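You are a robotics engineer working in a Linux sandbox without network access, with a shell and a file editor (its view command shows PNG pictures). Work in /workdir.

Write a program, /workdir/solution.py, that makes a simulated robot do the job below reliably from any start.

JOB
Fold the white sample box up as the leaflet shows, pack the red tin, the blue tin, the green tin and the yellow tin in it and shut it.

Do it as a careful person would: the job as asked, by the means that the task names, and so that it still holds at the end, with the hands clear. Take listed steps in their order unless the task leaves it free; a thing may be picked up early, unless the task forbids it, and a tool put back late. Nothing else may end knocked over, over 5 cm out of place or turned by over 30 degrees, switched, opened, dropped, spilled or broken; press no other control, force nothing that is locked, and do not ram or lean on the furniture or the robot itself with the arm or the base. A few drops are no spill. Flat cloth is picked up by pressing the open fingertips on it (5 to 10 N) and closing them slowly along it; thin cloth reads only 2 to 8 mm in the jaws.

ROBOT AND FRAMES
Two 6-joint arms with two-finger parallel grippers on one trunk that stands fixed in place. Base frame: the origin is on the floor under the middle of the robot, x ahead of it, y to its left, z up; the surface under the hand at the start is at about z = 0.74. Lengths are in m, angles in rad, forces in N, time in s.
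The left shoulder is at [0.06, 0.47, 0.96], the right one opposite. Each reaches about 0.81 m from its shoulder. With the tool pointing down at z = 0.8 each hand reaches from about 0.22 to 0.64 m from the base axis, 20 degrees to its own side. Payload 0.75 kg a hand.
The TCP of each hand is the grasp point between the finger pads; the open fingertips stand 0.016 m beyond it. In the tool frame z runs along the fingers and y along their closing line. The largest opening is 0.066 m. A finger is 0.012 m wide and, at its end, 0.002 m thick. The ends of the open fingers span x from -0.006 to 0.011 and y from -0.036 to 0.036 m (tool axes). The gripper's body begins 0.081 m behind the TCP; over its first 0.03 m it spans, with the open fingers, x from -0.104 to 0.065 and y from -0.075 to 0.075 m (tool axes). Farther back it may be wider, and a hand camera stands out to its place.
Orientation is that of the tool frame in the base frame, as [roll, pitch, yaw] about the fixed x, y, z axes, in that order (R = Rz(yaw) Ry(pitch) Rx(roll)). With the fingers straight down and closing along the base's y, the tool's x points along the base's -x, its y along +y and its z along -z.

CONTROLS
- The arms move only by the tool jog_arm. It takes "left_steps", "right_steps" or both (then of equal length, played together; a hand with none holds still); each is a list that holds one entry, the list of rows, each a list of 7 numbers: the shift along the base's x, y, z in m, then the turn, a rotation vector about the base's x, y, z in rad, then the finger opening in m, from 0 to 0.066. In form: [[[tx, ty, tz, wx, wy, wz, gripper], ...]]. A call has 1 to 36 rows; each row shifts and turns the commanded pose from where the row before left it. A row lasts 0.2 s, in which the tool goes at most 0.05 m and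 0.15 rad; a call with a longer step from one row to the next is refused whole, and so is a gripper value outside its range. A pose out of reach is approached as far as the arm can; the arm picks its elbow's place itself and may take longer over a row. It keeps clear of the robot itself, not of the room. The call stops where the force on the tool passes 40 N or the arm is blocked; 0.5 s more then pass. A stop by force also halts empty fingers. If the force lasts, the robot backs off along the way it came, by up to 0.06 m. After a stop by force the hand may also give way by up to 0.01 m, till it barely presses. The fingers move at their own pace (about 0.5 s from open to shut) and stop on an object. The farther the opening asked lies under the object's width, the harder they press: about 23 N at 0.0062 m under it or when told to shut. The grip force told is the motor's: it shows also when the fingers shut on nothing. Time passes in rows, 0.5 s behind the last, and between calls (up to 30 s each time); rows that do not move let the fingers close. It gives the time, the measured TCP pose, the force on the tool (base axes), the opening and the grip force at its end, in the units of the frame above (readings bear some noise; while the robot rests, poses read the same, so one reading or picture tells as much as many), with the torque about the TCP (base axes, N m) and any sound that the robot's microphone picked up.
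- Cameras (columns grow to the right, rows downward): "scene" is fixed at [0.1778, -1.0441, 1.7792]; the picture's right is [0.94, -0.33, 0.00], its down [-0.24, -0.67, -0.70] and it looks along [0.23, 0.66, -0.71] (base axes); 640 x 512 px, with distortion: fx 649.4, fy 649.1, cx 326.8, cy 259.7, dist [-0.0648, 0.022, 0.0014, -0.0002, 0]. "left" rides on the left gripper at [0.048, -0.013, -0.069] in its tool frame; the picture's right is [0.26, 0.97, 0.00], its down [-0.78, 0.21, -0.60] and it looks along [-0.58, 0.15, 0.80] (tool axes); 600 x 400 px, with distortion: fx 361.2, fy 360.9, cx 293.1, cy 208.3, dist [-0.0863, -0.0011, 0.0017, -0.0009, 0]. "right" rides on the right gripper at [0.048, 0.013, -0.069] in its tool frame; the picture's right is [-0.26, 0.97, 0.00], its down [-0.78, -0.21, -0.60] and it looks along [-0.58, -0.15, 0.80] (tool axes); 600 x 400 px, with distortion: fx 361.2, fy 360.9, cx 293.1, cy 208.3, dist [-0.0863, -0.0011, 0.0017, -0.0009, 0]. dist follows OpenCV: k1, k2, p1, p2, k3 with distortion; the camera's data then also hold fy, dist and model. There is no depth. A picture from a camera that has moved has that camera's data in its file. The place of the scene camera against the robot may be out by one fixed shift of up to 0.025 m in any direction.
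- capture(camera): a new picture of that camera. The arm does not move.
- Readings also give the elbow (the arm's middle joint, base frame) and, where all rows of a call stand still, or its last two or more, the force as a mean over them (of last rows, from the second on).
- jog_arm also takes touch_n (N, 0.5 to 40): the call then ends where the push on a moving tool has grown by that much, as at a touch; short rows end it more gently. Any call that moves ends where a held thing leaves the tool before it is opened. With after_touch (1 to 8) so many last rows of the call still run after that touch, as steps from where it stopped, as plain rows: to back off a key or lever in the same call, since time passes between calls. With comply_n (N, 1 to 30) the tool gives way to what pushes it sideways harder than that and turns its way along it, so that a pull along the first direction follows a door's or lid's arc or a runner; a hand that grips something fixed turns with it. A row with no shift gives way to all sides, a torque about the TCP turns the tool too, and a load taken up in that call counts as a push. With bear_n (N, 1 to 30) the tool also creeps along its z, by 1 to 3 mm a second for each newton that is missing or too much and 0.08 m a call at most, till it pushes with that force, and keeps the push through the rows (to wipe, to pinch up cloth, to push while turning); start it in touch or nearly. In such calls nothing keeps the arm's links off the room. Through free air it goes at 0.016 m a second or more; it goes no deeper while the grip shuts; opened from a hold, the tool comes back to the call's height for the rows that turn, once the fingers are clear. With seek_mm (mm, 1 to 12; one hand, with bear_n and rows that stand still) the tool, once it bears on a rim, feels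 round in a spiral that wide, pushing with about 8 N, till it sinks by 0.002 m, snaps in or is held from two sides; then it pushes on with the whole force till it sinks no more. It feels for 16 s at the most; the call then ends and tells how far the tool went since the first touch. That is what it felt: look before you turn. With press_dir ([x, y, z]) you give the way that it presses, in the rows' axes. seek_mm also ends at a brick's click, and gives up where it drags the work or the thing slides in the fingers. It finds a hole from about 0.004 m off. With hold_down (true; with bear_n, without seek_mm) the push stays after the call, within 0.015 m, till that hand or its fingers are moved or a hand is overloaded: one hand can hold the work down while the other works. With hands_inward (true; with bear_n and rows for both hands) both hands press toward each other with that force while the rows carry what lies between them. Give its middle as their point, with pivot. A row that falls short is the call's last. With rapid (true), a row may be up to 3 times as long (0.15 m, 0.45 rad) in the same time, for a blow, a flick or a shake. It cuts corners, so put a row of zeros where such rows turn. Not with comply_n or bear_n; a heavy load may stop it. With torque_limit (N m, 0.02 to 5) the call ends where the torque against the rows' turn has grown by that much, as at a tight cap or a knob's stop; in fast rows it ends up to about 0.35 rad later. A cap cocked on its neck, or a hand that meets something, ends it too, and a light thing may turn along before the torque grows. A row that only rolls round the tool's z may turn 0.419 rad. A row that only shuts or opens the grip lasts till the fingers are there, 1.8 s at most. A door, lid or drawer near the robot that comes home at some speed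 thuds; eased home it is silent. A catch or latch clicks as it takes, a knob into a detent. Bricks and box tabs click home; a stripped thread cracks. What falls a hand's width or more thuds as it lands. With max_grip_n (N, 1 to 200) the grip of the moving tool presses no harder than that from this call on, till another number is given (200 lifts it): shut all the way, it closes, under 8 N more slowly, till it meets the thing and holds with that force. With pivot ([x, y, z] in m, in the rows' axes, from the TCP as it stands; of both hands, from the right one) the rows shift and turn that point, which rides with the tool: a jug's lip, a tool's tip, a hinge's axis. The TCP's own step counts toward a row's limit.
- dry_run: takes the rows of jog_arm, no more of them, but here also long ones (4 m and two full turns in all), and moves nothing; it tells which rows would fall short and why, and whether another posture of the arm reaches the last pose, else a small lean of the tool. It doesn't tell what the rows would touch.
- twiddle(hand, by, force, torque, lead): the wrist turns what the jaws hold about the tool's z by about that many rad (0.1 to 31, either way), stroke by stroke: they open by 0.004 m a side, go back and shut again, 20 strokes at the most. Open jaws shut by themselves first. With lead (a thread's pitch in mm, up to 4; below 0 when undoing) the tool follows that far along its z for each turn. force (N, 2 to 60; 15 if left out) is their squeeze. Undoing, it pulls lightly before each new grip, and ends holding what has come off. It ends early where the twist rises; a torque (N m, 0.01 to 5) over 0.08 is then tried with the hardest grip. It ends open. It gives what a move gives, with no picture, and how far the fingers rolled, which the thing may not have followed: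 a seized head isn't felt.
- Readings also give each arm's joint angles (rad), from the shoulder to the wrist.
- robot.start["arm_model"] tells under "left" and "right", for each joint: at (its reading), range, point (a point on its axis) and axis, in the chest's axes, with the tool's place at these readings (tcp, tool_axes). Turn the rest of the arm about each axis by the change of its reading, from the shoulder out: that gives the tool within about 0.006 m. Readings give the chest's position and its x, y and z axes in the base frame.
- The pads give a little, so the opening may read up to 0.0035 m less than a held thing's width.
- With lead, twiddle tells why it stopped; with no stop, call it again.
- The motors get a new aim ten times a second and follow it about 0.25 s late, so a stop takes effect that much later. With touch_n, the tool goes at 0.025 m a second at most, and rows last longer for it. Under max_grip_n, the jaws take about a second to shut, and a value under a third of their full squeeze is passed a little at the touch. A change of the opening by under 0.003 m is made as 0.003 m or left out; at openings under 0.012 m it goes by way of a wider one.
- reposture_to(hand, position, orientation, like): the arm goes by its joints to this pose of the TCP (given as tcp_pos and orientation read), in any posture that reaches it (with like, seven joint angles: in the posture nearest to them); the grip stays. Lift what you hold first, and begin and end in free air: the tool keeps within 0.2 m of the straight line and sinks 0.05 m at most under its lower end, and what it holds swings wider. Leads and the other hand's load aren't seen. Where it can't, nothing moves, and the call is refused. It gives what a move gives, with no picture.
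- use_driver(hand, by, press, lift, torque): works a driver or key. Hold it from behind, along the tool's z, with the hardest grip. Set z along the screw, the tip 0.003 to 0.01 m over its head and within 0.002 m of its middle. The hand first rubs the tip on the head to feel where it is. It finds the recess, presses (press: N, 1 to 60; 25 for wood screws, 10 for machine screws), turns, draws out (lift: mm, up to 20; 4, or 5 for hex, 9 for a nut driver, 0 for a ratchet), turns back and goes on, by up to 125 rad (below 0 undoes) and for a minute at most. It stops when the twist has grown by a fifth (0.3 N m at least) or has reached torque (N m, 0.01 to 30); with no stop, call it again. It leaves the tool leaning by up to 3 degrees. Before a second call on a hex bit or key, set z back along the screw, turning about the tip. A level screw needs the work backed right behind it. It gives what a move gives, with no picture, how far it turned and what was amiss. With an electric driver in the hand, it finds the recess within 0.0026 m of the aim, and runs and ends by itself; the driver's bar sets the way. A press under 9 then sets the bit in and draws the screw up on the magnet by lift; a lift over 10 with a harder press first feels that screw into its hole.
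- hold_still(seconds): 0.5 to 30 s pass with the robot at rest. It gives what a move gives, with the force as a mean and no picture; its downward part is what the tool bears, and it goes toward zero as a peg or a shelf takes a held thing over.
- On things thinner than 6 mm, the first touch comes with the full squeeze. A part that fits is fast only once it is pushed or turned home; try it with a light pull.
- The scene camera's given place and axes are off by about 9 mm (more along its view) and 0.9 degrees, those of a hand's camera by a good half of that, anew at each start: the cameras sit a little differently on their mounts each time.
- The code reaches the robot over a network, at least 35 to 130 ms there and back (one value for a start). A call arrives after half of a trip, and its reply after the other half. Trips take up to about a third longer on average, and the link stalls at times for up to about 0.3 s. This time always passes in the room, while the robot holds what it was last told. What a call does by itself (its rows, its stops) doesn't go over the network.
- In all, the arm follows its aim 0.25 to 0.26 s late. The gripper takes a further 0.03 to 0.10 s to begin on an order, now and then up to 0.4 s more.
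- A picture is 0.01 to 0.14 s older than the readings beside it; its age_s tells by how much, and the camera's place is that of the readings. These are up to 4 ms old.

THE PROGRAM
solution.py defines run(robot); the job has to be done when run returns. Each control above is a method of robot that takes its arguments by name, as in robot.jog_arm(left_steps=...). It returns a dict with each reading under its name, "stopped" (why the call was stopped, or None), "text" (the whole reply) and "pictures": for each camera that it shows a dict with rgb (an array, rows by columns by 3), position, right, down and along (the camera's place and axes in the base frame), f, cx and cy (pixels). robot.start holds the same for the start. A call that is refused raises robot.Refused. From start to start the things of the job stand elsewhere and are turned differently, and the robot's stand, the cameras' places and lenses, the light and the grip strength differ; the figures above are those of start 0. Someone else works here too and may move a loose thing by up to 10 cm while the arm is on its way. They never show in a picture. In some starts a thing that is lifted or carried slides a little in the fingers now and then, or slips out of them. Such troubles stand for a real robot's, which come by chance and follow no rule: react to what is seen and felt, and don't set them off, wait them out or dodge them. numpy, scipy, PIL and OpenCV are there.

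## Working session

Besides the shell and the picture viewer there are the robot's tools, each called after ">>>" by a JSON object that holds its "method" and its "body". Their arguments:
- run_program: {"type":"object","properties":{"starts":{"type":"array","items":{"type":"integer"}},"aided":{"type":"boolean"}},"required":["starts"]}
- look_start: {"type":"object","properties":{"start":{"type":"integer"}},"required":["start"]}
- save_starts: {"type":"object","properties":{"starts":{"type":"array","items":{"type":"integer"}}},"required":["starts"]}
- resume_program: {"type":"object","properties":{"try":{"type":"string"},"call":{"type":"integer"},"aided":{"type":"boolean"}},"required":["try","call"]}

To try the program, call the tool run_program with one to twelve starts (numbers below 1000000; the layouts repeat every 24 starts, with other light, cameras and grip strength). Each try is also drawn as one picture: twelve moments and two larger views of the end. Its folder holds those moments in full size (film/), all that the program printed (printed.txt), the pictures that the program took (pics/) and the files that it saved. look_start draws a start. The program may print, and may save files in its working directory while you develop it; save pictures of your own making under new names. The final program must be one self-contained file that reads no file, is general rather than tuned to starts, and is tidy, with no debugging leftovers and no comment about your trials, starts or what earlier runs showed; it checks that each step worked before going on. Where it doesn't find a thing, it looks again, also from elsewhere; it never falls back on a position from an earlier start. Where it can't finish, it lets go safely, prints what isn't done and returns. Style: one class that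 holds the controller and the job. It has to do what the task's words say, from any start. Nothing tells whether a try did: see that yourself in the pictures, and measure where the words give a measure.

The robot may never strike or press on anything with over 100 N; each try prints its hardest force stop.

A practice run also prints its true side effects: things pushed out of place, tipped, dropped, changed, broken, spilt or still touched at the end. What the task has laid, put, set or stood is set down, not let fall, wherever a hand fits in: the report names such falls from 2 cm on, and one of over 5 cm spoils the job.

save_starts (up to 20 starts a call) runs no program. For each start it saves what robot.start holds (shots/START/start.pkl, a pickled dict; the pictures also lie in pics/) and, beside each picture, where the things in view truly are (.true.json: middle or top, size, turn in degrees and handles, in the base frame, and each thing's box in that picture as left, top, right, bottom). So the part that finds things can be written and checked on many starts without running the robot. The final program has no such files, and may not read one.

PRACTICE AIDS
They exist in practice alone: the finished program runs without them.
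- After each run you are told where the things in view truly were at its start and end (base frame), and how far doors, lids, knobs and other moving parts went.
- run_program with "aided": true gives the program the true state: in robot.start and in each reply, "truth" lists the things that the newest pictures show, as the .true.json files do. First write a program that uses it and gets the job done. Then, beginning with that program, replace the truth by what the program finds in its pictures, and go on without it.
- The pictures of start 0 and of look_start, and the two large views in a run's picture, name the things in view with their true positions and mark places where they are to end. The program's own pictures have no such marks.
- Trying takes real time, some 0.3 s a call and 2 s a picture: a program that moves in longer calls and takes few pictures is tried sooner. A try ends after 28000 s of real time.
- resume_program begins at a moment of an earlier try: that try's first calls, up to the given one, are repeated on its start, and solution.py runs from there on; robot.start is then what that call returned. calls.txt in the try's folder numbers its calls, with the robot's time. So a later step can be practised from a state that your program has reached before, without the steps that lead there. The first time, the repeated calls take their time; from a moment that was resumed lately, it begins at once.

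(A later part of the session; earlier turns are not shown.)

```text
truly, at the end (base frame, m): white sample box inside top [0.396, -0.003, 0.743], turned 0.0 degrees; folded blue t-shirt middle [0.537, 0.472, 0.769], turned -89.0 degrees; green cloth middle [0.51, -0.464, 0.758], its own corners [[0.488, -0.356, 0.741], [0.493, -0.473, 0.745], [0.501, -0.629, 0.741], [0.6, -0.396, 0.741]], 38% lying open; tin carrier middle [0.481, -0.274, 0.743], turned 100.0 degrees; folded blue t-shirt middle [0.542, 0.477, 0.749], turned -91.0 degrees; white sample box wall top middle [0.396, -0.083, 0.781], turned to 79.5 degrees (shut 90.0, open 0.0); white sample box front wall middle [0.396, -0.087, 0.761], turned to 89.3 degrees (shut 90.0, open 0.0); white sample box back wall middle [0.396, 0.078, 0.761], turned to 87.0 degrees (shut 90.0, open 0.0); white sample box inner wall middle [0.396, -0.08, 0.763], turned to 99.3 degrees (shut 90.0, open 0.0); white sample box lid flap middle [0.396, -0.075, 0.759], turned to 84.0 degrees (shut 90.0, open 0.0)
truly, parts that move: white sample box left side turns from 90 (shut) to 0 (open) degrees: 0 at the start, 0 to 160.2 on the way, 89.9 at the end; white sample box left back ear turns from 90 (shut) to 0 (open) degrees: 0 at the start, -77.4 to 148.5 on the way, 89.3 at the end; white sample box left front ear turns from 90 (shut) to 0 (open) degrees: -0 at the start, -77.4 to 149.1 on the way, 89.5 at the end; white sample box back wall turns from 90 (shut) to 0 (open) degrees: -0 at the start, -0 to 90.6 on the way, 87 at the end; white sample box front wall turns from 90 (shut) to 0 (open) degrees: -0 at the start, -0.1 to 90.7 on the way, 89.3 at the end; white sample box left lid wing turns from 90 (shut) to 0 (open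) degrees: 0 at the start, 0 to 172 on the way, 97.3 at the end; white sample box wall top turns from 90 (shut) to 0 (open) degrees: -0 at the start, -0 to 97.8 on the way, 79.5 at the end; white sample box inner wall turns from 90 (shut) to 0 (open) degrees: -0 at the start, -0 to 111.7 on the way, 99.3 at the end
mode 3
268 PERC d[1, 1] -0.1 feR=86/90 feL=86/90 *front=77/90 *inner=187/266
285 heard click, click
 0@0 1@32 2@34 3@96 4@118 5@127 6@152 7@169 8@188 9@198 10@217 11@227 12@293 13@332 14@349 15@366 16@376 17@379 18@399 19@416 20@434 21@451 22@475
476  box [396, -5, 741] y0 t0 sL?=90 beL=89 feL=90 back=87 front=89 wL?=97 rim=80 inner=99 lid?=96 sR?=90 flap?=84 wR?=98 beR?=89 feR?=90
== end @476 t=1513
Traceback (most recent call last):
  File "solution.py", line 1998, in run
    finally: print(getattr(s,'marks','')); s.tell(); s.mark('end'); s.save()
                                                                    ~~~~~~^^
  File "solution.py", line 1987, in save
    pickle.dump(s.log,open('log.pkl','wb')); pickle.dump(s.states,open('states.pkl','wb')); open('notes.txt','w').write('\n'.join(s.notes)+'\n')
                                             ~~~~~~~~~~~^^^^^^^^^^^^^^^^^^^^^^^^^^^^^^^^^^
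AttributeError: Can't get local object 'exp.<locals>.squeeze'

start 43: the program crashed; ended at 1524 s after 471 calls; force stops 2, the hardest at 40 N; side effects: none; picture: runs/054_start43/film.png
truly, at the start (base frame, m): white sample box middle [0.467, 0.016, 0.741], turned -5.0 degrees; red tin middle [0.403, -0.217, 0.754], turned -105.0 degrees; white sample box inside top [0.467, 0.017, 0.743], turned -5.0 degrees; blue tin middle [0.481, -0.221, 0.754], turned -96.0 degrees; green tin middle [0.558, -0.225, 0.754], turned -87.0 degrees; yellow tin middle [0.636, -0.229, 0.754], turned -78.0 degrees; white sample box left side middle [0.357, 0.025, 0.741], turned to 0.0 degrees (shut 90.0, open 0.0); white sample box left back ear middle [0.365, 0.125, 0.741], turned to 0.0 degrees (shut 90.0, open 0.0); white sample box left front ear middle [0.348, -0.077, 0.741], turned to 0.0 degrees (shut 90.0, open 0.0); white sample box back wall middle [0.476, 0.117, 0.741], turned to -0.0 degrees (shut 90.0, open 0.0); white sample box left lid wing middle [0.383, 0.223, 0.741], turned to 0.0 degrees (shut 90.0, open 0.0); white sample box front wall middle [0.459, -0.085, 0.741], turned to -0.0 degrees (shut 90.0, open 0.0); white sample box wall top middle [0.457, -0.108, 0.741], turned to -0.0 degrees (shut 90.0, open 0.0); white sample box lid middle [0.484, 0.212, 0.741], turned to -0.0 degrees (shut 90.0, open 0.0); white sample box inner wall middle [0.455, -0.13, 0.741], turned to 0.0 degrees (shut 90.0, open 0.0); white sample box right side middle [0.578, 0.006, 0.741], turned to 0.0 degrees (shut 90.0, open 0.0)
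truly, at the end (base frame, m): white sample box inside top [0.388, -0.002, 0.743], turned -1.0 degrees; green cloth middle [0.51, -0.414, 0.758], its own corners [[0.488, -0.306, 0.741], [0.493, -0.423, 0.745], [0.501, -0.579, 0.741], [0.6, -0.346, 0.741]], 38% lying open; folded blue t-shirt middle [0.537, 0.522, 0.769], turned -89.0 degrees; tin carrier middle [0.52, -0.223, 0.743], turned -93.0 degrees; white sample box wall top middle [0.387, -0.082, 0.781], turned to 79.4 degrees (shut 90.0, open 0.0); white sample box back wall middle [0.389, 0.079, 0.761], turned to 87.0 degrees (shut 90.0, open 0.0); white sample box front wall middle [0.386, -0.085, 0.761], turned to 89.4 degrees (shut 90.0, open 0.0); white sample box inner wall middle [0.387, -0.078, 0.763], turned to 99.4 degrees (shut 90.0, open 0.0); white sample box lid flap middle [0.387, -0.074, 0.759], turned to 84.0 degrees (shut 90.0, open 0.0)
truly, parts that move: white sample box left side turns from 90 (shut) to 0 (open) degrees: 0 at the start, 0 to 159.6 on the way, 90.1 at the end; white sample box left back ear turns from 90 (shut) to 0 (open) degrees: 0 at the start, -75.6 to 148.7 on the way, 89.3 at the end; white sample box left front ear turns from 90 (shut) to 0 (open) degrees: 0 at the start, -71.4 to 147.7 on the way, 89.5 at the end; white sample box back wall turns from 90 (shut) to 0 (open) degrees: -0 at the start, -0 to 90.6 on the way, 87 at the end; white sample box left lid wing turns from 90 (shut) to 0 (open) degrees: 0 at the start, 0 to 155.7 on the way, 87.9 at the end; white sample box front wall turns from 90 (shut) to 0 (open) degrees: -0 at the start, -0 to 90.7 on the way, 89.4 at the end; white sample box wall top turns from 90 (shut) to 0 (open) degrees: -0 at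 the start, -0 to 98 on the way, 79.4 at the end; white sample box lid turns from 90 (shut) to 0 (open) degrees: -0 at the start, -0 to 95.5 on the way, 95.5 at the end
mode 1
110 STOP row 14 (right hand): the force on the tool passed
120 STOP row 19 (right hand): the force on the tool passed
281 heard click, click
 0@0 1@32 2@38 3@99 4@136 5@146 6@171 7@188 8@207 9@217 10@235 11@245 12@288 13@327 14@345 15@362 16@372 17@375 18@393 19@410 20@428 21@446 22@470
471  box [388, -4, 741] y-1 t0 sL?=90 beL=89 feL=90 back=87 wL?=88 front=89 rim=79 lid?=96 inner=99 sR?=90 flap?=84 beR?=89 feR?=90 wR?=98
== end @471 t=1524
Traceback (most recent call last):
  File "solution.py", line 1998, in run
    finally: print(getattr(s,'marks','')); s.tell(); s.mark('end'); s.save()
                                                                    ~~~~~~^^
  File "solution.py", line 1987, in save
    pickle.dump(s.log,open('log.pkl','wb')); pickle.dump(s.states,open('states.pkl','wb')); open('notes.txt','w').write('\n'.join(s.notes)+'\n')
                                             ~~~~~~~~~~~^^^^^^^^^^^^^^^^^^^^^^^^^^^^^^^^^^
AttributeError: Can't get local object 'exp.<locals>.squeeze'

start 47: the program crashed; ended at 1433 s after 445 calls; force stops 0; side effects: none; picture: runs/054_start47/film.png
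truly, at the start (base frame, m): white sample box middle [0.377, -0.001, 0.741], turned -21.0 degrees; red tin middle [0.568, -0.239, 0.754], turned 84.0 degrees; white sample box inside top [0.377, 0.001, 0.743], turned -21.0 degrees; blue tin middle [0.491, -0.248, 0.754], turned 93.0 degrees; green tin middle [0.413, -0.257, 0.754], turned 102.0 degrees; yellow tin middle [0.336, -0.265, 0.754], turned 111.0 degrees; white sample box left side middle [0.273, 0.04, 0.741], turned to 0.0 degrees (shut 90.0, open 0.0); white sample box back wall middle [0.413, 0.093, 0.741], turned to -0.0 degrees (shut 90.0, open 0.0); white sample box left back ear middle [0.31, 0.133, 0.741], turned to 0.0 degrees (shut 90.0, open 0.0); white sample box front wall middle [0.34, -0.095, 0.741], turned to -0.0 degrees (shut 90.0, open 0.0); white sample box left front ear middle [0.236, -0.056, 0.741], turned to 0.0 degrees (shut 90.0, open 0.0); white sample box right side middle [0.48, -0.041, 0.741], turned to 0.0 degrees (shut 90.0, open 0.0); white sample box wall top middle [0.331, -0.117, 0.741], turned to -0.0 degrees (shut 90.0, open 0.0); white sample box right back ear middle [0.516, 0.052, 0.741], turned to 0.0 degrees (shut 90.0, open 0.0); white sample box inner wall middle [0.323, -0.137, 0.741], turned to -0.0 degrees (shut 90.0, open 0.0); tin carrier middle [0.452, -0.252, 0.743], turned 96.0 degrees
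truly, at the end (base frame, m): white sample box inside top [0.401, -0.008, 0.743], turned -1.0 degrees; folded blue t-shirt middle [0.486, 0.473, 0.769], turned -89.0 degrees; green cloth middle [0.46, -0.464, 0.758], its own corners [[0.438, -0.356, 0.741], [0.443, -0.473, 0.745], [0.451, -0.629, 0.741], [0.55, -0.395, 0.741]], 38% lying open; folded blue t-shirt middle [0.492, 0.477, 0.749], turned -91.0 degrees; tin carrier middle [0.452, -0.252, 0.743], turned 96.0 degrees; white sample box wall top middle [0.399, -0.088, 0.781], turned to 81.3 degrees (shut 90.0, open 0.0); white sample box front wall middle [0.399, -0.091, 0.761], turned to 89.3 degrees (shut 90.0, open 0.0); white sample box inner wall middle [0.399, -0.084, 0.762], turned to 97.6 degrees (shut 90.0, open 0.0); white sample box lid flap middle [0.399, -0.079, 0.76], turned to 84.4 degrees (shut 90.0, open 0.0); white sample box back wall middle [0.402, 0.073, 0.761], turned to 86.9 degrees (shut 90.0, open 0.0)
truly, parts that move: white sample box left side turns from 90 (shut) to 0 (open) degrees: 0 at the start, 0 to 159.8 on the way, 90.2 at the end; white sample box back wall turns from 90 (shut) to 0 (open) degrees: -0 at the start, -0 to 90.6 on the way, 86.9 at the end; white sample box left back ear turns from 90 (shut) to 0 (open) degrees: 0 at the start, -76.2 to 149.6 on the way, 89.3 at the end; white sample box front wall turns from 90 (shut) to 0 (open) degrees: -0 at the start, -0.1 to 89.9 on the way, 89.3 at the end; white sample box left front ear turns from 90 (shut) to 0 (open) degrees: 0 at the start, -76.2 to 149.2 on the way, 89.5 at the end; white sample box right side turns from 90 (shut) to 0 (open) degrees: 0 at the start, 0 to 158.2 on the way, 90 at the end; white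 sample box wall top turns from 90 (shut) to 0 (open) degrees: -0 at the start, -0 to 97.5 on the way, 81.3 at the end; white sample box right back ear turns from 90 (shut) to 0 (open) degrees: 0 at the start, -70.9 to 147.8 on the way, 89.3 at the end
mode 1
255 heard click, click
 0@0 1@35 2@37 3@96 4@111 5@121 6@146 7@163 8@182 9@192 10@210 11@220 12@262 13@297 14@317 15@334 16@345 17@348 18@368 19@385 20@403 21@420 22@444
445  box [400, -9, 741] y-1 t0 sL?=90 back?=87 beL=89 front=89 feL=90 sR?=90 rim=81 beR?=89 inner=98 wL?=94 flap=84 lid?=95 wR?=92 feR?=90
== end @445 t=1433
Traceback (most recent call last):
  File "solution.py", line 1998, in run
    finally: print(getattr(s,'marks','')); s.tell(); s.mark('end'); s.save()
                                                                    ~~~~~~^^
  File "solution.py", line 1987, in save
    pickle.dump(s.log,open('log.pkl','wb')); pickle.dump(s.states,open('states.pkl','wb')); open('notes.txt','w').write('\n'.join(s.notes)+'\n')
                                             ~~~~~~~~~~~^^^^^^^^^^^^^^^^^^^^^^^^^^^^^^^^^^
AttributeError: Can't get local object 'exp.<locals>.squeeze'
```

```bash
cd /workdir; ls; ls dev; wc -l dev/*.py | tail -40; cat dev/xa.py; cat dev/devtail.py
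```

```text
dev
old
pics
runs
shots
solution.py
start0
v
a1.py
a2.py
a3.py
a4.py
a5.py
a6.py
a7.py
a8.py
base.py
build.py
core.py
devtail.py
e1.py
e2.py
e3.py
ed.py
f.sh
fake.py
fits.pkl
fold.py
job.py
kin.py
lab.py
model.py
n.sh
pack.py
plan.py
q.sh
r1.py
r2.py
r3.py
see.py
show.py
t1.py
t2.py
vis.py
x1.py
x10.py
x2.py
x3.py
x4.py
x5.py
x6.py
x7.py
x8.py
x9.py
xa.py
xb.py
xlib.py
    27 dev/a7.py
     9 dev/a8.py
    79 dev/base.py
    12 dev/build.py
   331 dev/core.py
   128 dev/devtail.py
    29 dev/e1.py
    20 dev/e2.py
    30 dev/e3.py
     4 dev/ed.py
    49 dev/fake.py
   583 dev/fold.py
   115 dev/job.py
    14 dev/kin.py
    37 dev/lab.py
    70 dev/model.py
   227 dev/pack.py
   135 dev/plan.py
    36 dev/r1.py
    15 dev/r2.py
    13 dev/r3.py
   479 dev/see.py
     7 dev/show.py
    27 dev/t1.py
    21 dev/t2.py
    27 dev/vis.py
    12 dev/x1.py
    20 dev/x10.py
    30 dev/x2.py
    15 dev/x3.py
    10 dev/x4.py
     6 dev/x5.py
    17 dev/x6.py
    35 dev/x7.py
    22 dev/x8.py
    20 dev/x9.py
    12 dev/xa.py
    29 dev/xb.py
   158 dev/xlib.py
  3077 total
def exp(s):
    global CHEAT,MAXSTOP; CHEAT=True; MAXSTOP=6
    mode=int(abs(s.reading['left_tcp_pos'][0])*1e4)%4; print('mode',mode)
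    plain=s.squeeze_front; done=[]
    def squeeze(hand,axes):
        if done or mode==0: return plain(hand,axes)
        done.append(1)
        if mode==3:
            s.move(hand,*s.dwell(s.over_front(axes,7,34,0),1)); s.lift_off(hand); s.expect(s.front_at((51,55,55))); raise Stopped('test')
        s.move(hand,s.over_front(axes,7,10,0),max_grip_n=12 if mode==1 else 15); return plain(hand,axes)
    s.squeeze_front=squeeze
    job(s)


import sys, pickle, copy, time, traceback, base64, zlib
np.set_printoptions(suppress=True, linewidth=200, precision=4)
def rd(v,n=0): 
    a=np.round(np.asarray(v,float),n); return (a.astype(int) if n==0 else a).tolist()
T0=time.time(); MAXSTOP=4; LIMIT=4200; SPLIT=0; HALT=False; CHEAT=False; VIEWS=1
NOSTATE=('robot','log','states','names','parents','creases','outlines','carries','edge_point','edge_out','edge_panel','edge_crease','card_point','card_panel','notes')
TN={'left side':'side left','right side':'side right','left front ear':'front ear left','right front ear':'front ear right','left back ear':'back ear left','right back ear':'back ear right','front wall':'front','wall top':'rim','inner wall':'inner','back wall':'back','lid':'lid','left lid wing':'wing left','right lid wing':'wing right','tuck flap':'flap','lid flap':'flap'}
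SHORT={'side left':'sL','side right':'sR','front ear left':'feL','front ear right':'feR','back ear left':'beL','back ear right':'beR','wing left':'wL','wing right':'wR'}
class Dev(BoxPacker):
    def __init__(s,robot):
        s.log={}; s.states={}; s.n=0; s.notes=[]; s.tr={}
        if STATE:
            st=pickle.loads(zlib.decompress(base64.b64decode(STATE)))
            class R: start=st['reading']
            super().__init__(R); s.robot=robot; s.__dict__.update(st)
            if 'left_tcp_pos' in robot.start:
                d=max(np.abs(np.array(robot.start[h+'_tcp_pos'])-s.reading[h+'_tcp_pos']).max() for h in HANDS)
                if d>0.0005: print('resume differs',d)
                s.reading=robot.start
        else: super().__init__(robot)
        s.log[s.n]=('start',{},dict(robot.start,pictures={})); s.eat(robot.start)
    def eat(s,r):
        for t in r.get('truth',[]): s.tr[t['name'].replace('white sample box ','')]=dict(t,n=s.n)
    def keep(s):
        st={k:v for k,v in s.__dict__.items() if k not in NOSTATE}
        st['reading']={k:v for k,v in s.reading.items() if k not in('pictures','arm_model','text')}
        s.states[s.n]=copy.deepcopy(st)
    def mark(s,name):
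        s.keep(); print(f'== {name} @{s.n} t={s.reading["time_s"]:.0f}')
    def note(s,*a): s.notes.append(f'{s.n}: '+' '.join(map(str,a)))
    def call(s,name,**k):
        if time.time()-T0>LIMIT: raise SystemError('real time')
        r=super().call(name,**k); s.n+=1; s.log[s.n]=(name,k,dict(r,pictures={c:dict(p,rgb=None) for c,p in r.get('pictures',{}).items()})); s.eat(r); s.keep()
        if name!='capture': s.note(*[f"{h[0]}{rd(s.inbox(s.tip(h)[0]))} e{rd((s.tip(h)[0]-s.tip(h,s.goal[h])[0])@s.box_axes*1000)} g{r[h+'_grip_width']*1000:.0f} F{np.linalg.norm(r[h+'_wrist_force']):.0f}" for h in HANDS if h+'_steps' in k],s.truth(),'<'+[f.name for f in traceback.extract_stack() if f.name not in('call','drive','move','press','play','work','perform')][-1])
        for key in r:
            if 'reach' in key: s.note(key[:23],r[key]); s.reaches=getattr(s,'reaches',0)+1; s.reaches<3 and print(s.n,key[:23],r[key])
        if r['stopped']:
            (s.note if 'held thing' in r['stopped'] and not s.carrying else print)(s.n,'STOP',r['stopped'][11:60])
            s.stops=getattr(s,'stops',0)+('held thing' not in r['stopped'])
            if s.stops>MAXSTOP: raise SystemError('stops')
            if HALT and 'held thing' not in r['stopped']: raise SystemError('stop')
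        for key in r:
            if 'sound' in key or 'heard' in key: print(s.n,key,r[key])
        return r
    def off(s):
        t=copy.copy(s); t.use_truth(); dp=(s.box_place-t.box_place)[:2]*1000; dy=np.degrees(s.box_yaw()-t.box_yaw())
        e={k:(s.angle(k),t.angle(k)) for k in s.names[1:]}; e['inner']=tuple(np.add(e['inner'],e.pop('rim'))+e['front']); e['lid']=tuple(np.add(e['lid'],e['back']))
        return f"d{rd(dp)} {dy:.1f} "+' '.join(f"{'*'*(k in s.touched)}{SHORT.get(k,k)}={a:.0f}/{b:.0f}" for k,(a,b) in e.items() if abs(a-b)>3), np.abs(dp).max()>6 or abs(dy)>2 or any(abs(a-b)>12 for a,b in e.values())
    def refit(s,views,touched,far):
        sh,ag=r=super().refit(views,touched,far); s.note('refit',len(views),'far'*far,[t for t in touched if t not in s.touched] or '',f"{ag.sum():.0f}/{sh.sum()}",s.off()[0] if s.tr else ''); return r
    def recognise(s,views):
        r=super().recognise(views)
        if r and s.tr and s.off()[1]:
            print(s.n,'PERC',s.off()[0])
            if CHEAT: s.use_truth()
        if not s.tr: s.note('seen',r,rd(s.box_place*1000),rd(np.degrees(s.box_yaw())),' '.join(f"{SHORT.get(k,k)}={s.angle(k):.0f}" for k in s.names if abs(s.angle(k))>2.5))
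        return r
    def look(s,hand,*a,**k):
        s.acted=s.n
        try: super().look(hand,*a,**k)
        except Unfinished as e:
            if not CHEAT or isinstance(e,Stopped): raise
            print(s.n,'PERC unrecognised'); s.use_truth(); s.touched=()
    def snap(s,hand):
        v=super().snap(hand); s.note('snap',hand,'touched',s.touched); return v
    def work(s,hand,poses,*a,**k):
        if not SPLIT:
            for i in range(10,len(poses)-1):
                if poses[i] is poses[i-10] and poses[i+1] is not poses[i]: super().work(hand,poses[:i-3],*a,**k); return super().work(hand,poses[i:],*a,**k)
            return super().work(hand,poses,*a,**k)
        for i in range(0,len(poses),SPLIT): r=super().work(hand,poses[i:i+SPLIT],*a,**k)
        return r
    def choose(s,hand,wishes,path,moving=None,*a,**k):
        try: return super().choose(hand,wishes,path,moving,*a,**k)
        except Unfinished:
            o=OTHER[hand]
            for A in(wishes[0],wishes[0]*[-1,-1,1]):
                T=[]
                for p in path(A):
                    grip=p[2]; q=s.joints_for(hand,*p[:2]); T.append([*np.degrees(np.minimum(q-JOINT_LOW,JOINT_HIGH-q)),1000*s.room_gap(s.hand_points(p[:2],grip)[1]),1000*s.hand_distance(s.card_points(moving),p[:2],grip)[1],1000*s.arm_gap({hand:q,o:s.joints(o)},{hand:grip,o:s.grip[o]})])
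                print('  why (joints, room, card, arm):',rd(np.min(T,0)),'at',rd(np.argmin(T,0)))
            raise
    def find_cloth(s,views):
        c,a=super().find_cloth(views); s.note('cloth',len(c),(a<0.004).sum(),rd(a.min()*1000) if len(a) else '',rd(c[a.argmin()]*1000) if len(a) else ''); return c,a
    def sight_tins(s,v):
        r=super().sight_tins(v); s.note('tins',[(c,rd((s.tins[c]-s.tr[c+' tin']['centre'][:2])*1000)) for c in r if r[c][0]>ROUND and c+' tin' in s.tr]); return r
    def let_go(s):
        print(s.n,'LETGO',sys.exc_info()[1],[f.name for f in traceback.extract_tb(sys.exc_info()[2])][2:-1]); super().let_go()
    def scene(s): s.call('capture',camera='scene')
    def inbox(s,p): return (p-s.box_place)@s.box_axes*1000+[0,0,1.5]
    def truth(s):
        b=s.tr.get('white sample box')
        if not b: return ''
        return f"box {rd(np.array(b['centre'])*1000)} y{b['yaw']:.0f} t{b['tilt']:.0f} "+' '.join(f"{SHORT.get(TN.get(k,k),TN.get(k,k))}{'' if t['n']==s.n else '?'}={t['now']:.0f}" for k,t in s.tr.items() if 'now' in t and abs(t['now'])>=1)
    def tell(s,name='',*hands):
        print(s.n,name,*[f"{h[0]}{rd(s.inbox(s.tip(h)[0]),1)} e{rd((s.tip(h)[0]-s.tip(h,s.goal[h])[0])@s.box_axes*1000,1)}" for h in hands],s.truth())
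    def use_truth(s):
        for k,t in s.tr.items():
            if k in TN and t['n']>=getattr(s,'acted',0): s.expect({TN[k]:t['now']})
        p,y=s.true_pose(); d,dy,c=getattr(s,'gauge',(np.array([.0028,-.0023,0]),-0.006,np.array([.433,.072,0])))
        s.box_place=c+s.turn(Z*dy)@(p-c)+d; s.box_place[2]=TABLE+CARD/2; s.box_axes=s.turn(Z*(y+dy))
    def true_pose(s):
        b=s.tr['white sample box']; P=[(np.zeros(3),b['centre'])]+[(s.creases[s.names.index(TN[k])][0],t['pivot']) for k,t in s.tr.items() if k in('left side','right side','front wall','back wall') and t['n']==b['n']]
        a,w=np.array(P).transpose(1,0,2); a0,w0=a-a.mean(0),w-w.mean(0); y0=np.radians(b['yaw'])
        y=np.arctan2((a0[:,0]*w0[:,1]-a0[:,1]*w0[:,0]).sum()+0.003*np.sin(y0),(a0*w0)[:,:2].sum()+0.003*np.cos(y0))
        return w.mean(0)-s.turn(Z*y)@a.mean(0),y
    def fit_arms(s,*a):
        r=super().fit_arms(*a); s.note('fit',rd(np.array(r)*100)); return r
    def calibrate(s,views):
        r=super().calibrate(views); s.note('calib',r,len(views))
        if s.tr: p,y=s.true_pose(); s.gauge=(s.box_place-p,s.box_yaw()-y,p); s.note('gauge',s.gauge)
        for h in HANDS: s.note(h,rd(np.degrees(s.calibration[h][:6]),1),rd(s.calibration[h][6:]*1000,1))
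        return r
    def save(s):
        pickle.dump(s.log,open('log.pkl','wb')); pickle.dump(s.states,open('states.pkl','wb')); open('notes.txt','w').write('\n'.join(s.notes)+'\n')
def job(s,first=0,last=99):
    for i,step in enumerate(s.steps()):
        if first<=i<=last:
            s.keep(); name=getattr(step,'__name__',None) or step.func.__name__+str(step.args); s.note('STEP',i,name,round(time.time()-T0),round(time.process_time())); s.marks=getattr(s,'marks','')+f' {i}@{s.n}'
            s.do(step)
        if i>=last: break
def run(robot):
    s=Dev(robot)
    try: exp(s)
    except Exception: print('\n'.join(l for l in traceback.format_exc().split('\n') if not l.startswith('    ')).replace('\n  File "solution.py", line','')[-300:])
    finally: print(getattr(s,'marks','')); s.tell(); s.mark('end'); s.save()
```

```bash
cd /workdir; cat dev/pack.py
```

```text
    # ------------------------------------------------------------------ the tins

    def sight_tins(self, view):
        """For each colour, how round the patch is that looks most like that tin, and where it lies."""
        hue, saturation, value = cv2.split(cv2.cvtColor(cv2.GaussianBlur(view["rgb"], (0, 0), 1), cv2.COLOR_RGB2HSV))
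        lens = np.array([[view["f"], 0, view["cx"]], [0, view["fy"], view["cy"]], [0, 0, 1]])
        eye, axes = view["pose"]
        seen = dict.fromkeys(TINS, (0.0, None))
        for colour, (middle, reach, vivid, _) in TINS.items():
            mask = (np.abs((2.0 * hue - middle + 180) % 360 - 180) < reach) & (saturation > 255 * vivid) & (value > 45)
            mask = cv2.morphologyEx(np.uint8(mask), cv2.MORPH_OPEN, np.ones((5, 5)))
            for outline in cv2.findContours(mask, cv2.RETR_LIST, cv2.CHAIN_APPROX_NONE)[0]:
                flat = cv2.undistortPoints(np.float32(outline), lens, np.array(view["dist"], float))[:, 0]
                rays = np.c_[flat, np.ones(len(flat))] @ axes.T
                rim = np.float32(eye[:2] + rays[:, :2] * (TIN_LID - eye[2]) / np.minimum(rays[:, 2:], -0.01)) * 1000
                centre, radius = cv2.minEnclosingCircle(rim)
                fill = cv2.contourArea(rim) / (np.pi * max(radius, 22) ** 2)
                if radius < 32 and fill > seen[colour][0]:
                    seen[colour] = fill, np.array(centre) / 1000
        self.tins |= {colour: place for colour, (fill, place) in seen.items() if fill > ROUND}
        return seen

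    def find_tin(self, colour):
        """Looks for a tin where it was last seen, then over the rest of the table and at what shows in part."""
        places = [self.tins[colour]] if colour in self.tins else []
        for place in places + [(0.4, -0.24), (0.56, -0.24), (0.3, -0.26), (0.47, -0.14), (0.32, -0.1), (0.4, 0.0),
                               (0.55, -0.05), (0.35, -0.36), (0.52, -0.36)]:
            for _ in range(2):
                bearing = np.degrees(np.arctan2(*(place - SHOULDER["right"][:2])[::-1]))
                self.point_camera("right", np.array([*place, TIN_LID]), bearing, 10, 0.27)
                fill, place = self.sight_tins(self.snap("right"))[colour]
                if fill > ROUND:
                    return
                if fill < 0.45 or np.linalg.norm(place - SHOULDER["right"][:2]) > 0.66:
                    break
        raise Unfinished(f"the {colour} tin was not found")

    def pick_tin(self, colour, goal):
        """Grips a tin after a last look from close by; returns the tool axes for setting it down, or None."""
        place = np.array([*self.tins[colour], TIN_GRIP])

        def squared(axes):
            return self.turn(Z * (self.box_yaw() + np.pi / 2 - np.arctan2(axes[1, 2], axes[0, 2]))) @ axes

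        def path(axes):
            return [(place + 0.05 * Z, axes, OPEN), (place, axes, OPEN), (goal + 0.05 * Z, squared(axes), OPEN),
                    (goal, squared(axes), OPEN)]

        near_box = np.all(np.abs(self.in_box(place)[:2]) < 135)
        wishes = self.around(90, 15, (0, 10)) if near_box else self.reaching("right", place, 20)
        axes = self.choose("right", wishes, path)
        self.travel("right", place + 0.05 * Z, axes, OPEN)
        fill, seen = self.sight_tins(self.snap("right"))[colour]
        if fill < ROUND or np.linalg.norm(seen - place[:2]) > 0.015:
            return None
        place[:2] = seen
        self.move("right", (place + 0.03 * Z, axes), *self.dwell((place, axes), 0.6),
                  *self.dwell((place, axes, 0.036), 1), step=0.008)
        if self.has_tin():
            return squared(axes)
        self.move("right", *self.dwell((place, axes, OPEN), 0.8), (place + 0.05 * Z, axes), step=0.01)
        return None

    def has_tin(self):
        return self.grip["right"] < 0.04 and 0.042 < self.reading["right_grip_width"] < 0.051

    def put_tin(self, colour, axes):
        """Carries the held tin low over the front wall and sets it down on the floor of the box."""
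        x, y = TINS[colour][3]
        place, held = self.tip("right", self.goal["right"])
        self.carrying = True
        self.move("right", (place + 0.024 * Z, held), step=0.008)
        self.watch()
        if self.in_place(0.035):
            self.move("right", (place * [1, 1, 0] + CARRY * Z, held),
                      (self.at(x, y - 10, 0) * [1, 1, 0] + CARRY * Z, axes), (self.at(x, y, 32), axes), step=0.012)
            place, held = self.at(x, y, 6), axes
        self.move("right", *self.dwell((place, held), 0.6))
        self.tins[colour] = place[:2]
        self.let_tin_go()

    def let_tin_go(self):
        self.carrying = False
        place, axes = self.tip("right", self.goal["right"])
        self.move("right", *self.dwell((place, axes, 0.057, 0 * Z), 1), (place + 0.06 * Z, axes), step=0.01)

    def set_tin_down(self):
        """Lowers a tin that is held until it rests on something, and lets it go there."""
        if self.carrying and self.has_tin():
            place, axes = self.tip("right")
            with contextlib.suppress(Stopped):
                self.move("right", (place * [1, 1, 0] + (TABLE + 0.006) * Z, axes))
            self.let_tin_go()

    def pack_tin(self, colour):
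        x, y = TINS[colour][3]
        for _ in range(7):
            try:
                self.find_tin(colour)
                self.watch()
                if not self.in_place(0.03):
                    self.place_box("right")
                    continue
                if np.linalg.norm(self.tins[colour] - self.at(x, y, 0)[:2]) < 0.009:
                    return
                axes = self.pick_tin(colour, self.at(x, y, 6))
                if axes is not None:
                    self.put_tin(colour, axes)
            except Stopped:
                self.tins[colour] = self.tip("right")[0][:2]
                self.set_tin_down() if self.carrying and self.has_tin() else self.let_tin_go()
        raise Unfinished(f"the {colour} tin is not in its place in the box")

    # ------------------------------------------------------------------ shutting the lid

    def on_lid(self, axes, back, lid, height=60, off=0, push=0, down=0):
        """The pose with one fingertip on the lid, so far from its hinge, and the other one behind the back wall."""
        tilt = min(194 - back - lid, np.interp(back + lid, [80, 125], [50, 62]))
        point = self.on("lid", (0, 120.5 + height, -1.5 - off), self.lid_at(back, lid))
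        return (*self.finger_at(point, self.turn(self.box_axes[:, 0] * np.radians(-tilt)) @ axes, Y),
                self.box_axes @ [0, -push, -down])

    def brace_front(self):
        """Puts the shut fingers against the front wall, so that the box cannot slide away."""
        self.perform("right", self.around(90, 35, (0, 10)),
                     lambda axes: [(self.at(0, y, z), axes, 0) for y, z in ((-102, 60), (-102, 24), (-87, 24))], 0.008)

    def lower_lid(self):
        """Brings the lid down until its flap is just over the front wall; returns the hand's axes for on_lid."""
        back, lid = self.angle("back"), self.angle("lid")

        def path(axes):
            stages = [(back, 100 - back, 55), (back, 120 - back, 55), (60, 68, 55, 0, 2), (75, 62, 56, 0, 2),
                      (88, 60, 58, 0, 2), (90, 68, 60, 0, 2), (90, 77, 60, 0, 1)]
            return [self.on_lid(axes, back, lid, 130, 35), self.on_lid(axes, back, max(lid, 85 - back), 120),
                    *(self.on_lid(axes, *stage) for stage in stages if stage[0] + stage[1] > min(back + lid, 160))]

        axes = self.perform("left", self.around(0, 0, (0, 10)), path, 0.006, "back")
        self.expect(self.lid_at(90, 75))
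        return axes

    def tuck_flap(self, lid_axes):
        """Shoves the flap's edge in over the front wall with the right hand, and lets the pressed lid slip it inside."""
        axes, inward = self.tip("right", self.goal["right"])[1], self.box_axes[:, 1]

        def poses(*stages):
            return [(self.at(0, y, z), axes, 0, push * inward) for y, z, push in stages]

        self.move("right", *poses((-100, 26, 0), (-100, 51, 0), (-85, 51, 0), (-76, 51, 2), (-69, 50, 3)),
                  step=0.004, rest=2)
        self.move("left", self.on_lid(lid_axes, 90, 80, 60, 0, 2, 3), self.on_lid(lid_axes, 90, 83, 60, 0, 2, 5), rest=3)
        self.move("right", *poses((-72, 49, 0), (-76, 49, 0), (-84, 50, 0)), step=0.002)
        self.move("right", *poses((-98, 50, 0), (-98, 26, 0), (-87, 24, 0)))
        self.expect(self.lid_at(90, 85, 93))

    def press_lid(self, axes):
        self.move("left", self.on_lid(axes, 90, 87, 60, 0, 4, 4), *self.dwell(self.on_lid(axes, 90, 90, 60, 0, 4, 10), 6))
        shut = self.on_lid(axes, 90, 90)
        self.move("left", shut, self.shifted(shut, 0.012 * Z + 0.004 * Y), self.shifted(shut, 0.05 * Z + 0.004 * Y))
        self.expect(self.lid_at(87, 93, 86))

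    def shut_lid(self):
        for attempt in range(4):
            try:
                self.park("right")
                self.look("left")
                if self.angle("back") + self.angle("lid") > 176 and self.angle("back") > 80:
                    return
                if attempt < 3:
                    if not self.in_place(0.02):
                        self.place_box("left")
                    self.touched = ("back", "lid")
                    self.brace_front()
                    axes = self.lower_lid()
                    self.tuck_flap(axes)
                    self.press_lid(axes)
                    self.move("right", (self.at(0, -105, 26),), (self.at(0, -115, 70),), step=0.01)
            except Stopped:
                self.back_off("right")
        raise Unfinished("the lid is not shut")

    # ------------------------------------------------------------------ the job

    def steps(self):
        yield self.get_ready
        yield self.lay_out
        yield self.bring_blank
        for step, which in itertools.product((self.lift_side, self.fold_side), ("right", "left")):
            yield functools.partial(step, which)
        for end in ("back", "front"):
            for which in ("right", "left"):
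                yield functools.partial(self.fold_ear, end, which)
        yield self.fold_front
        self.bench = np.array(BENCH)
        yield self.fold_back
        for which in ("right", "left"):
            yield functools.partial(self.fold_wing, which)
        yield self.fold_flap
        yield self.clear
        for colour in TINS:
            yield functools.partial(self.pack_tin, colour)
        yield self.shut_lid
        yield self.clear

    def let_go(self):
        """Sets down what is held, and takes both hands clear as far as they can be."""
        for move in (self.set_tin_down, functools.partial(self.back_off, "right"), self.clear):
            with contextlib.suppress(Unfinished, self.robot.Refused):
                move()

    def do(self, step):
        """Does a step; if it fails, once more from the beginning with the hands clear."""
        try:
            step()
        except (Unfinished, self.robot.Refused):
            self.let_go()
            step()

    def do_job(self):
        try:
            for step in self.steps():
                self.do(step)
            print("The box is folded, packed and shut.")
        except (Unfinished, self.robot.Refused) as trouble:
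            self.let_go()
            print(f"The box is not packed and shut: {trouble}.")
```

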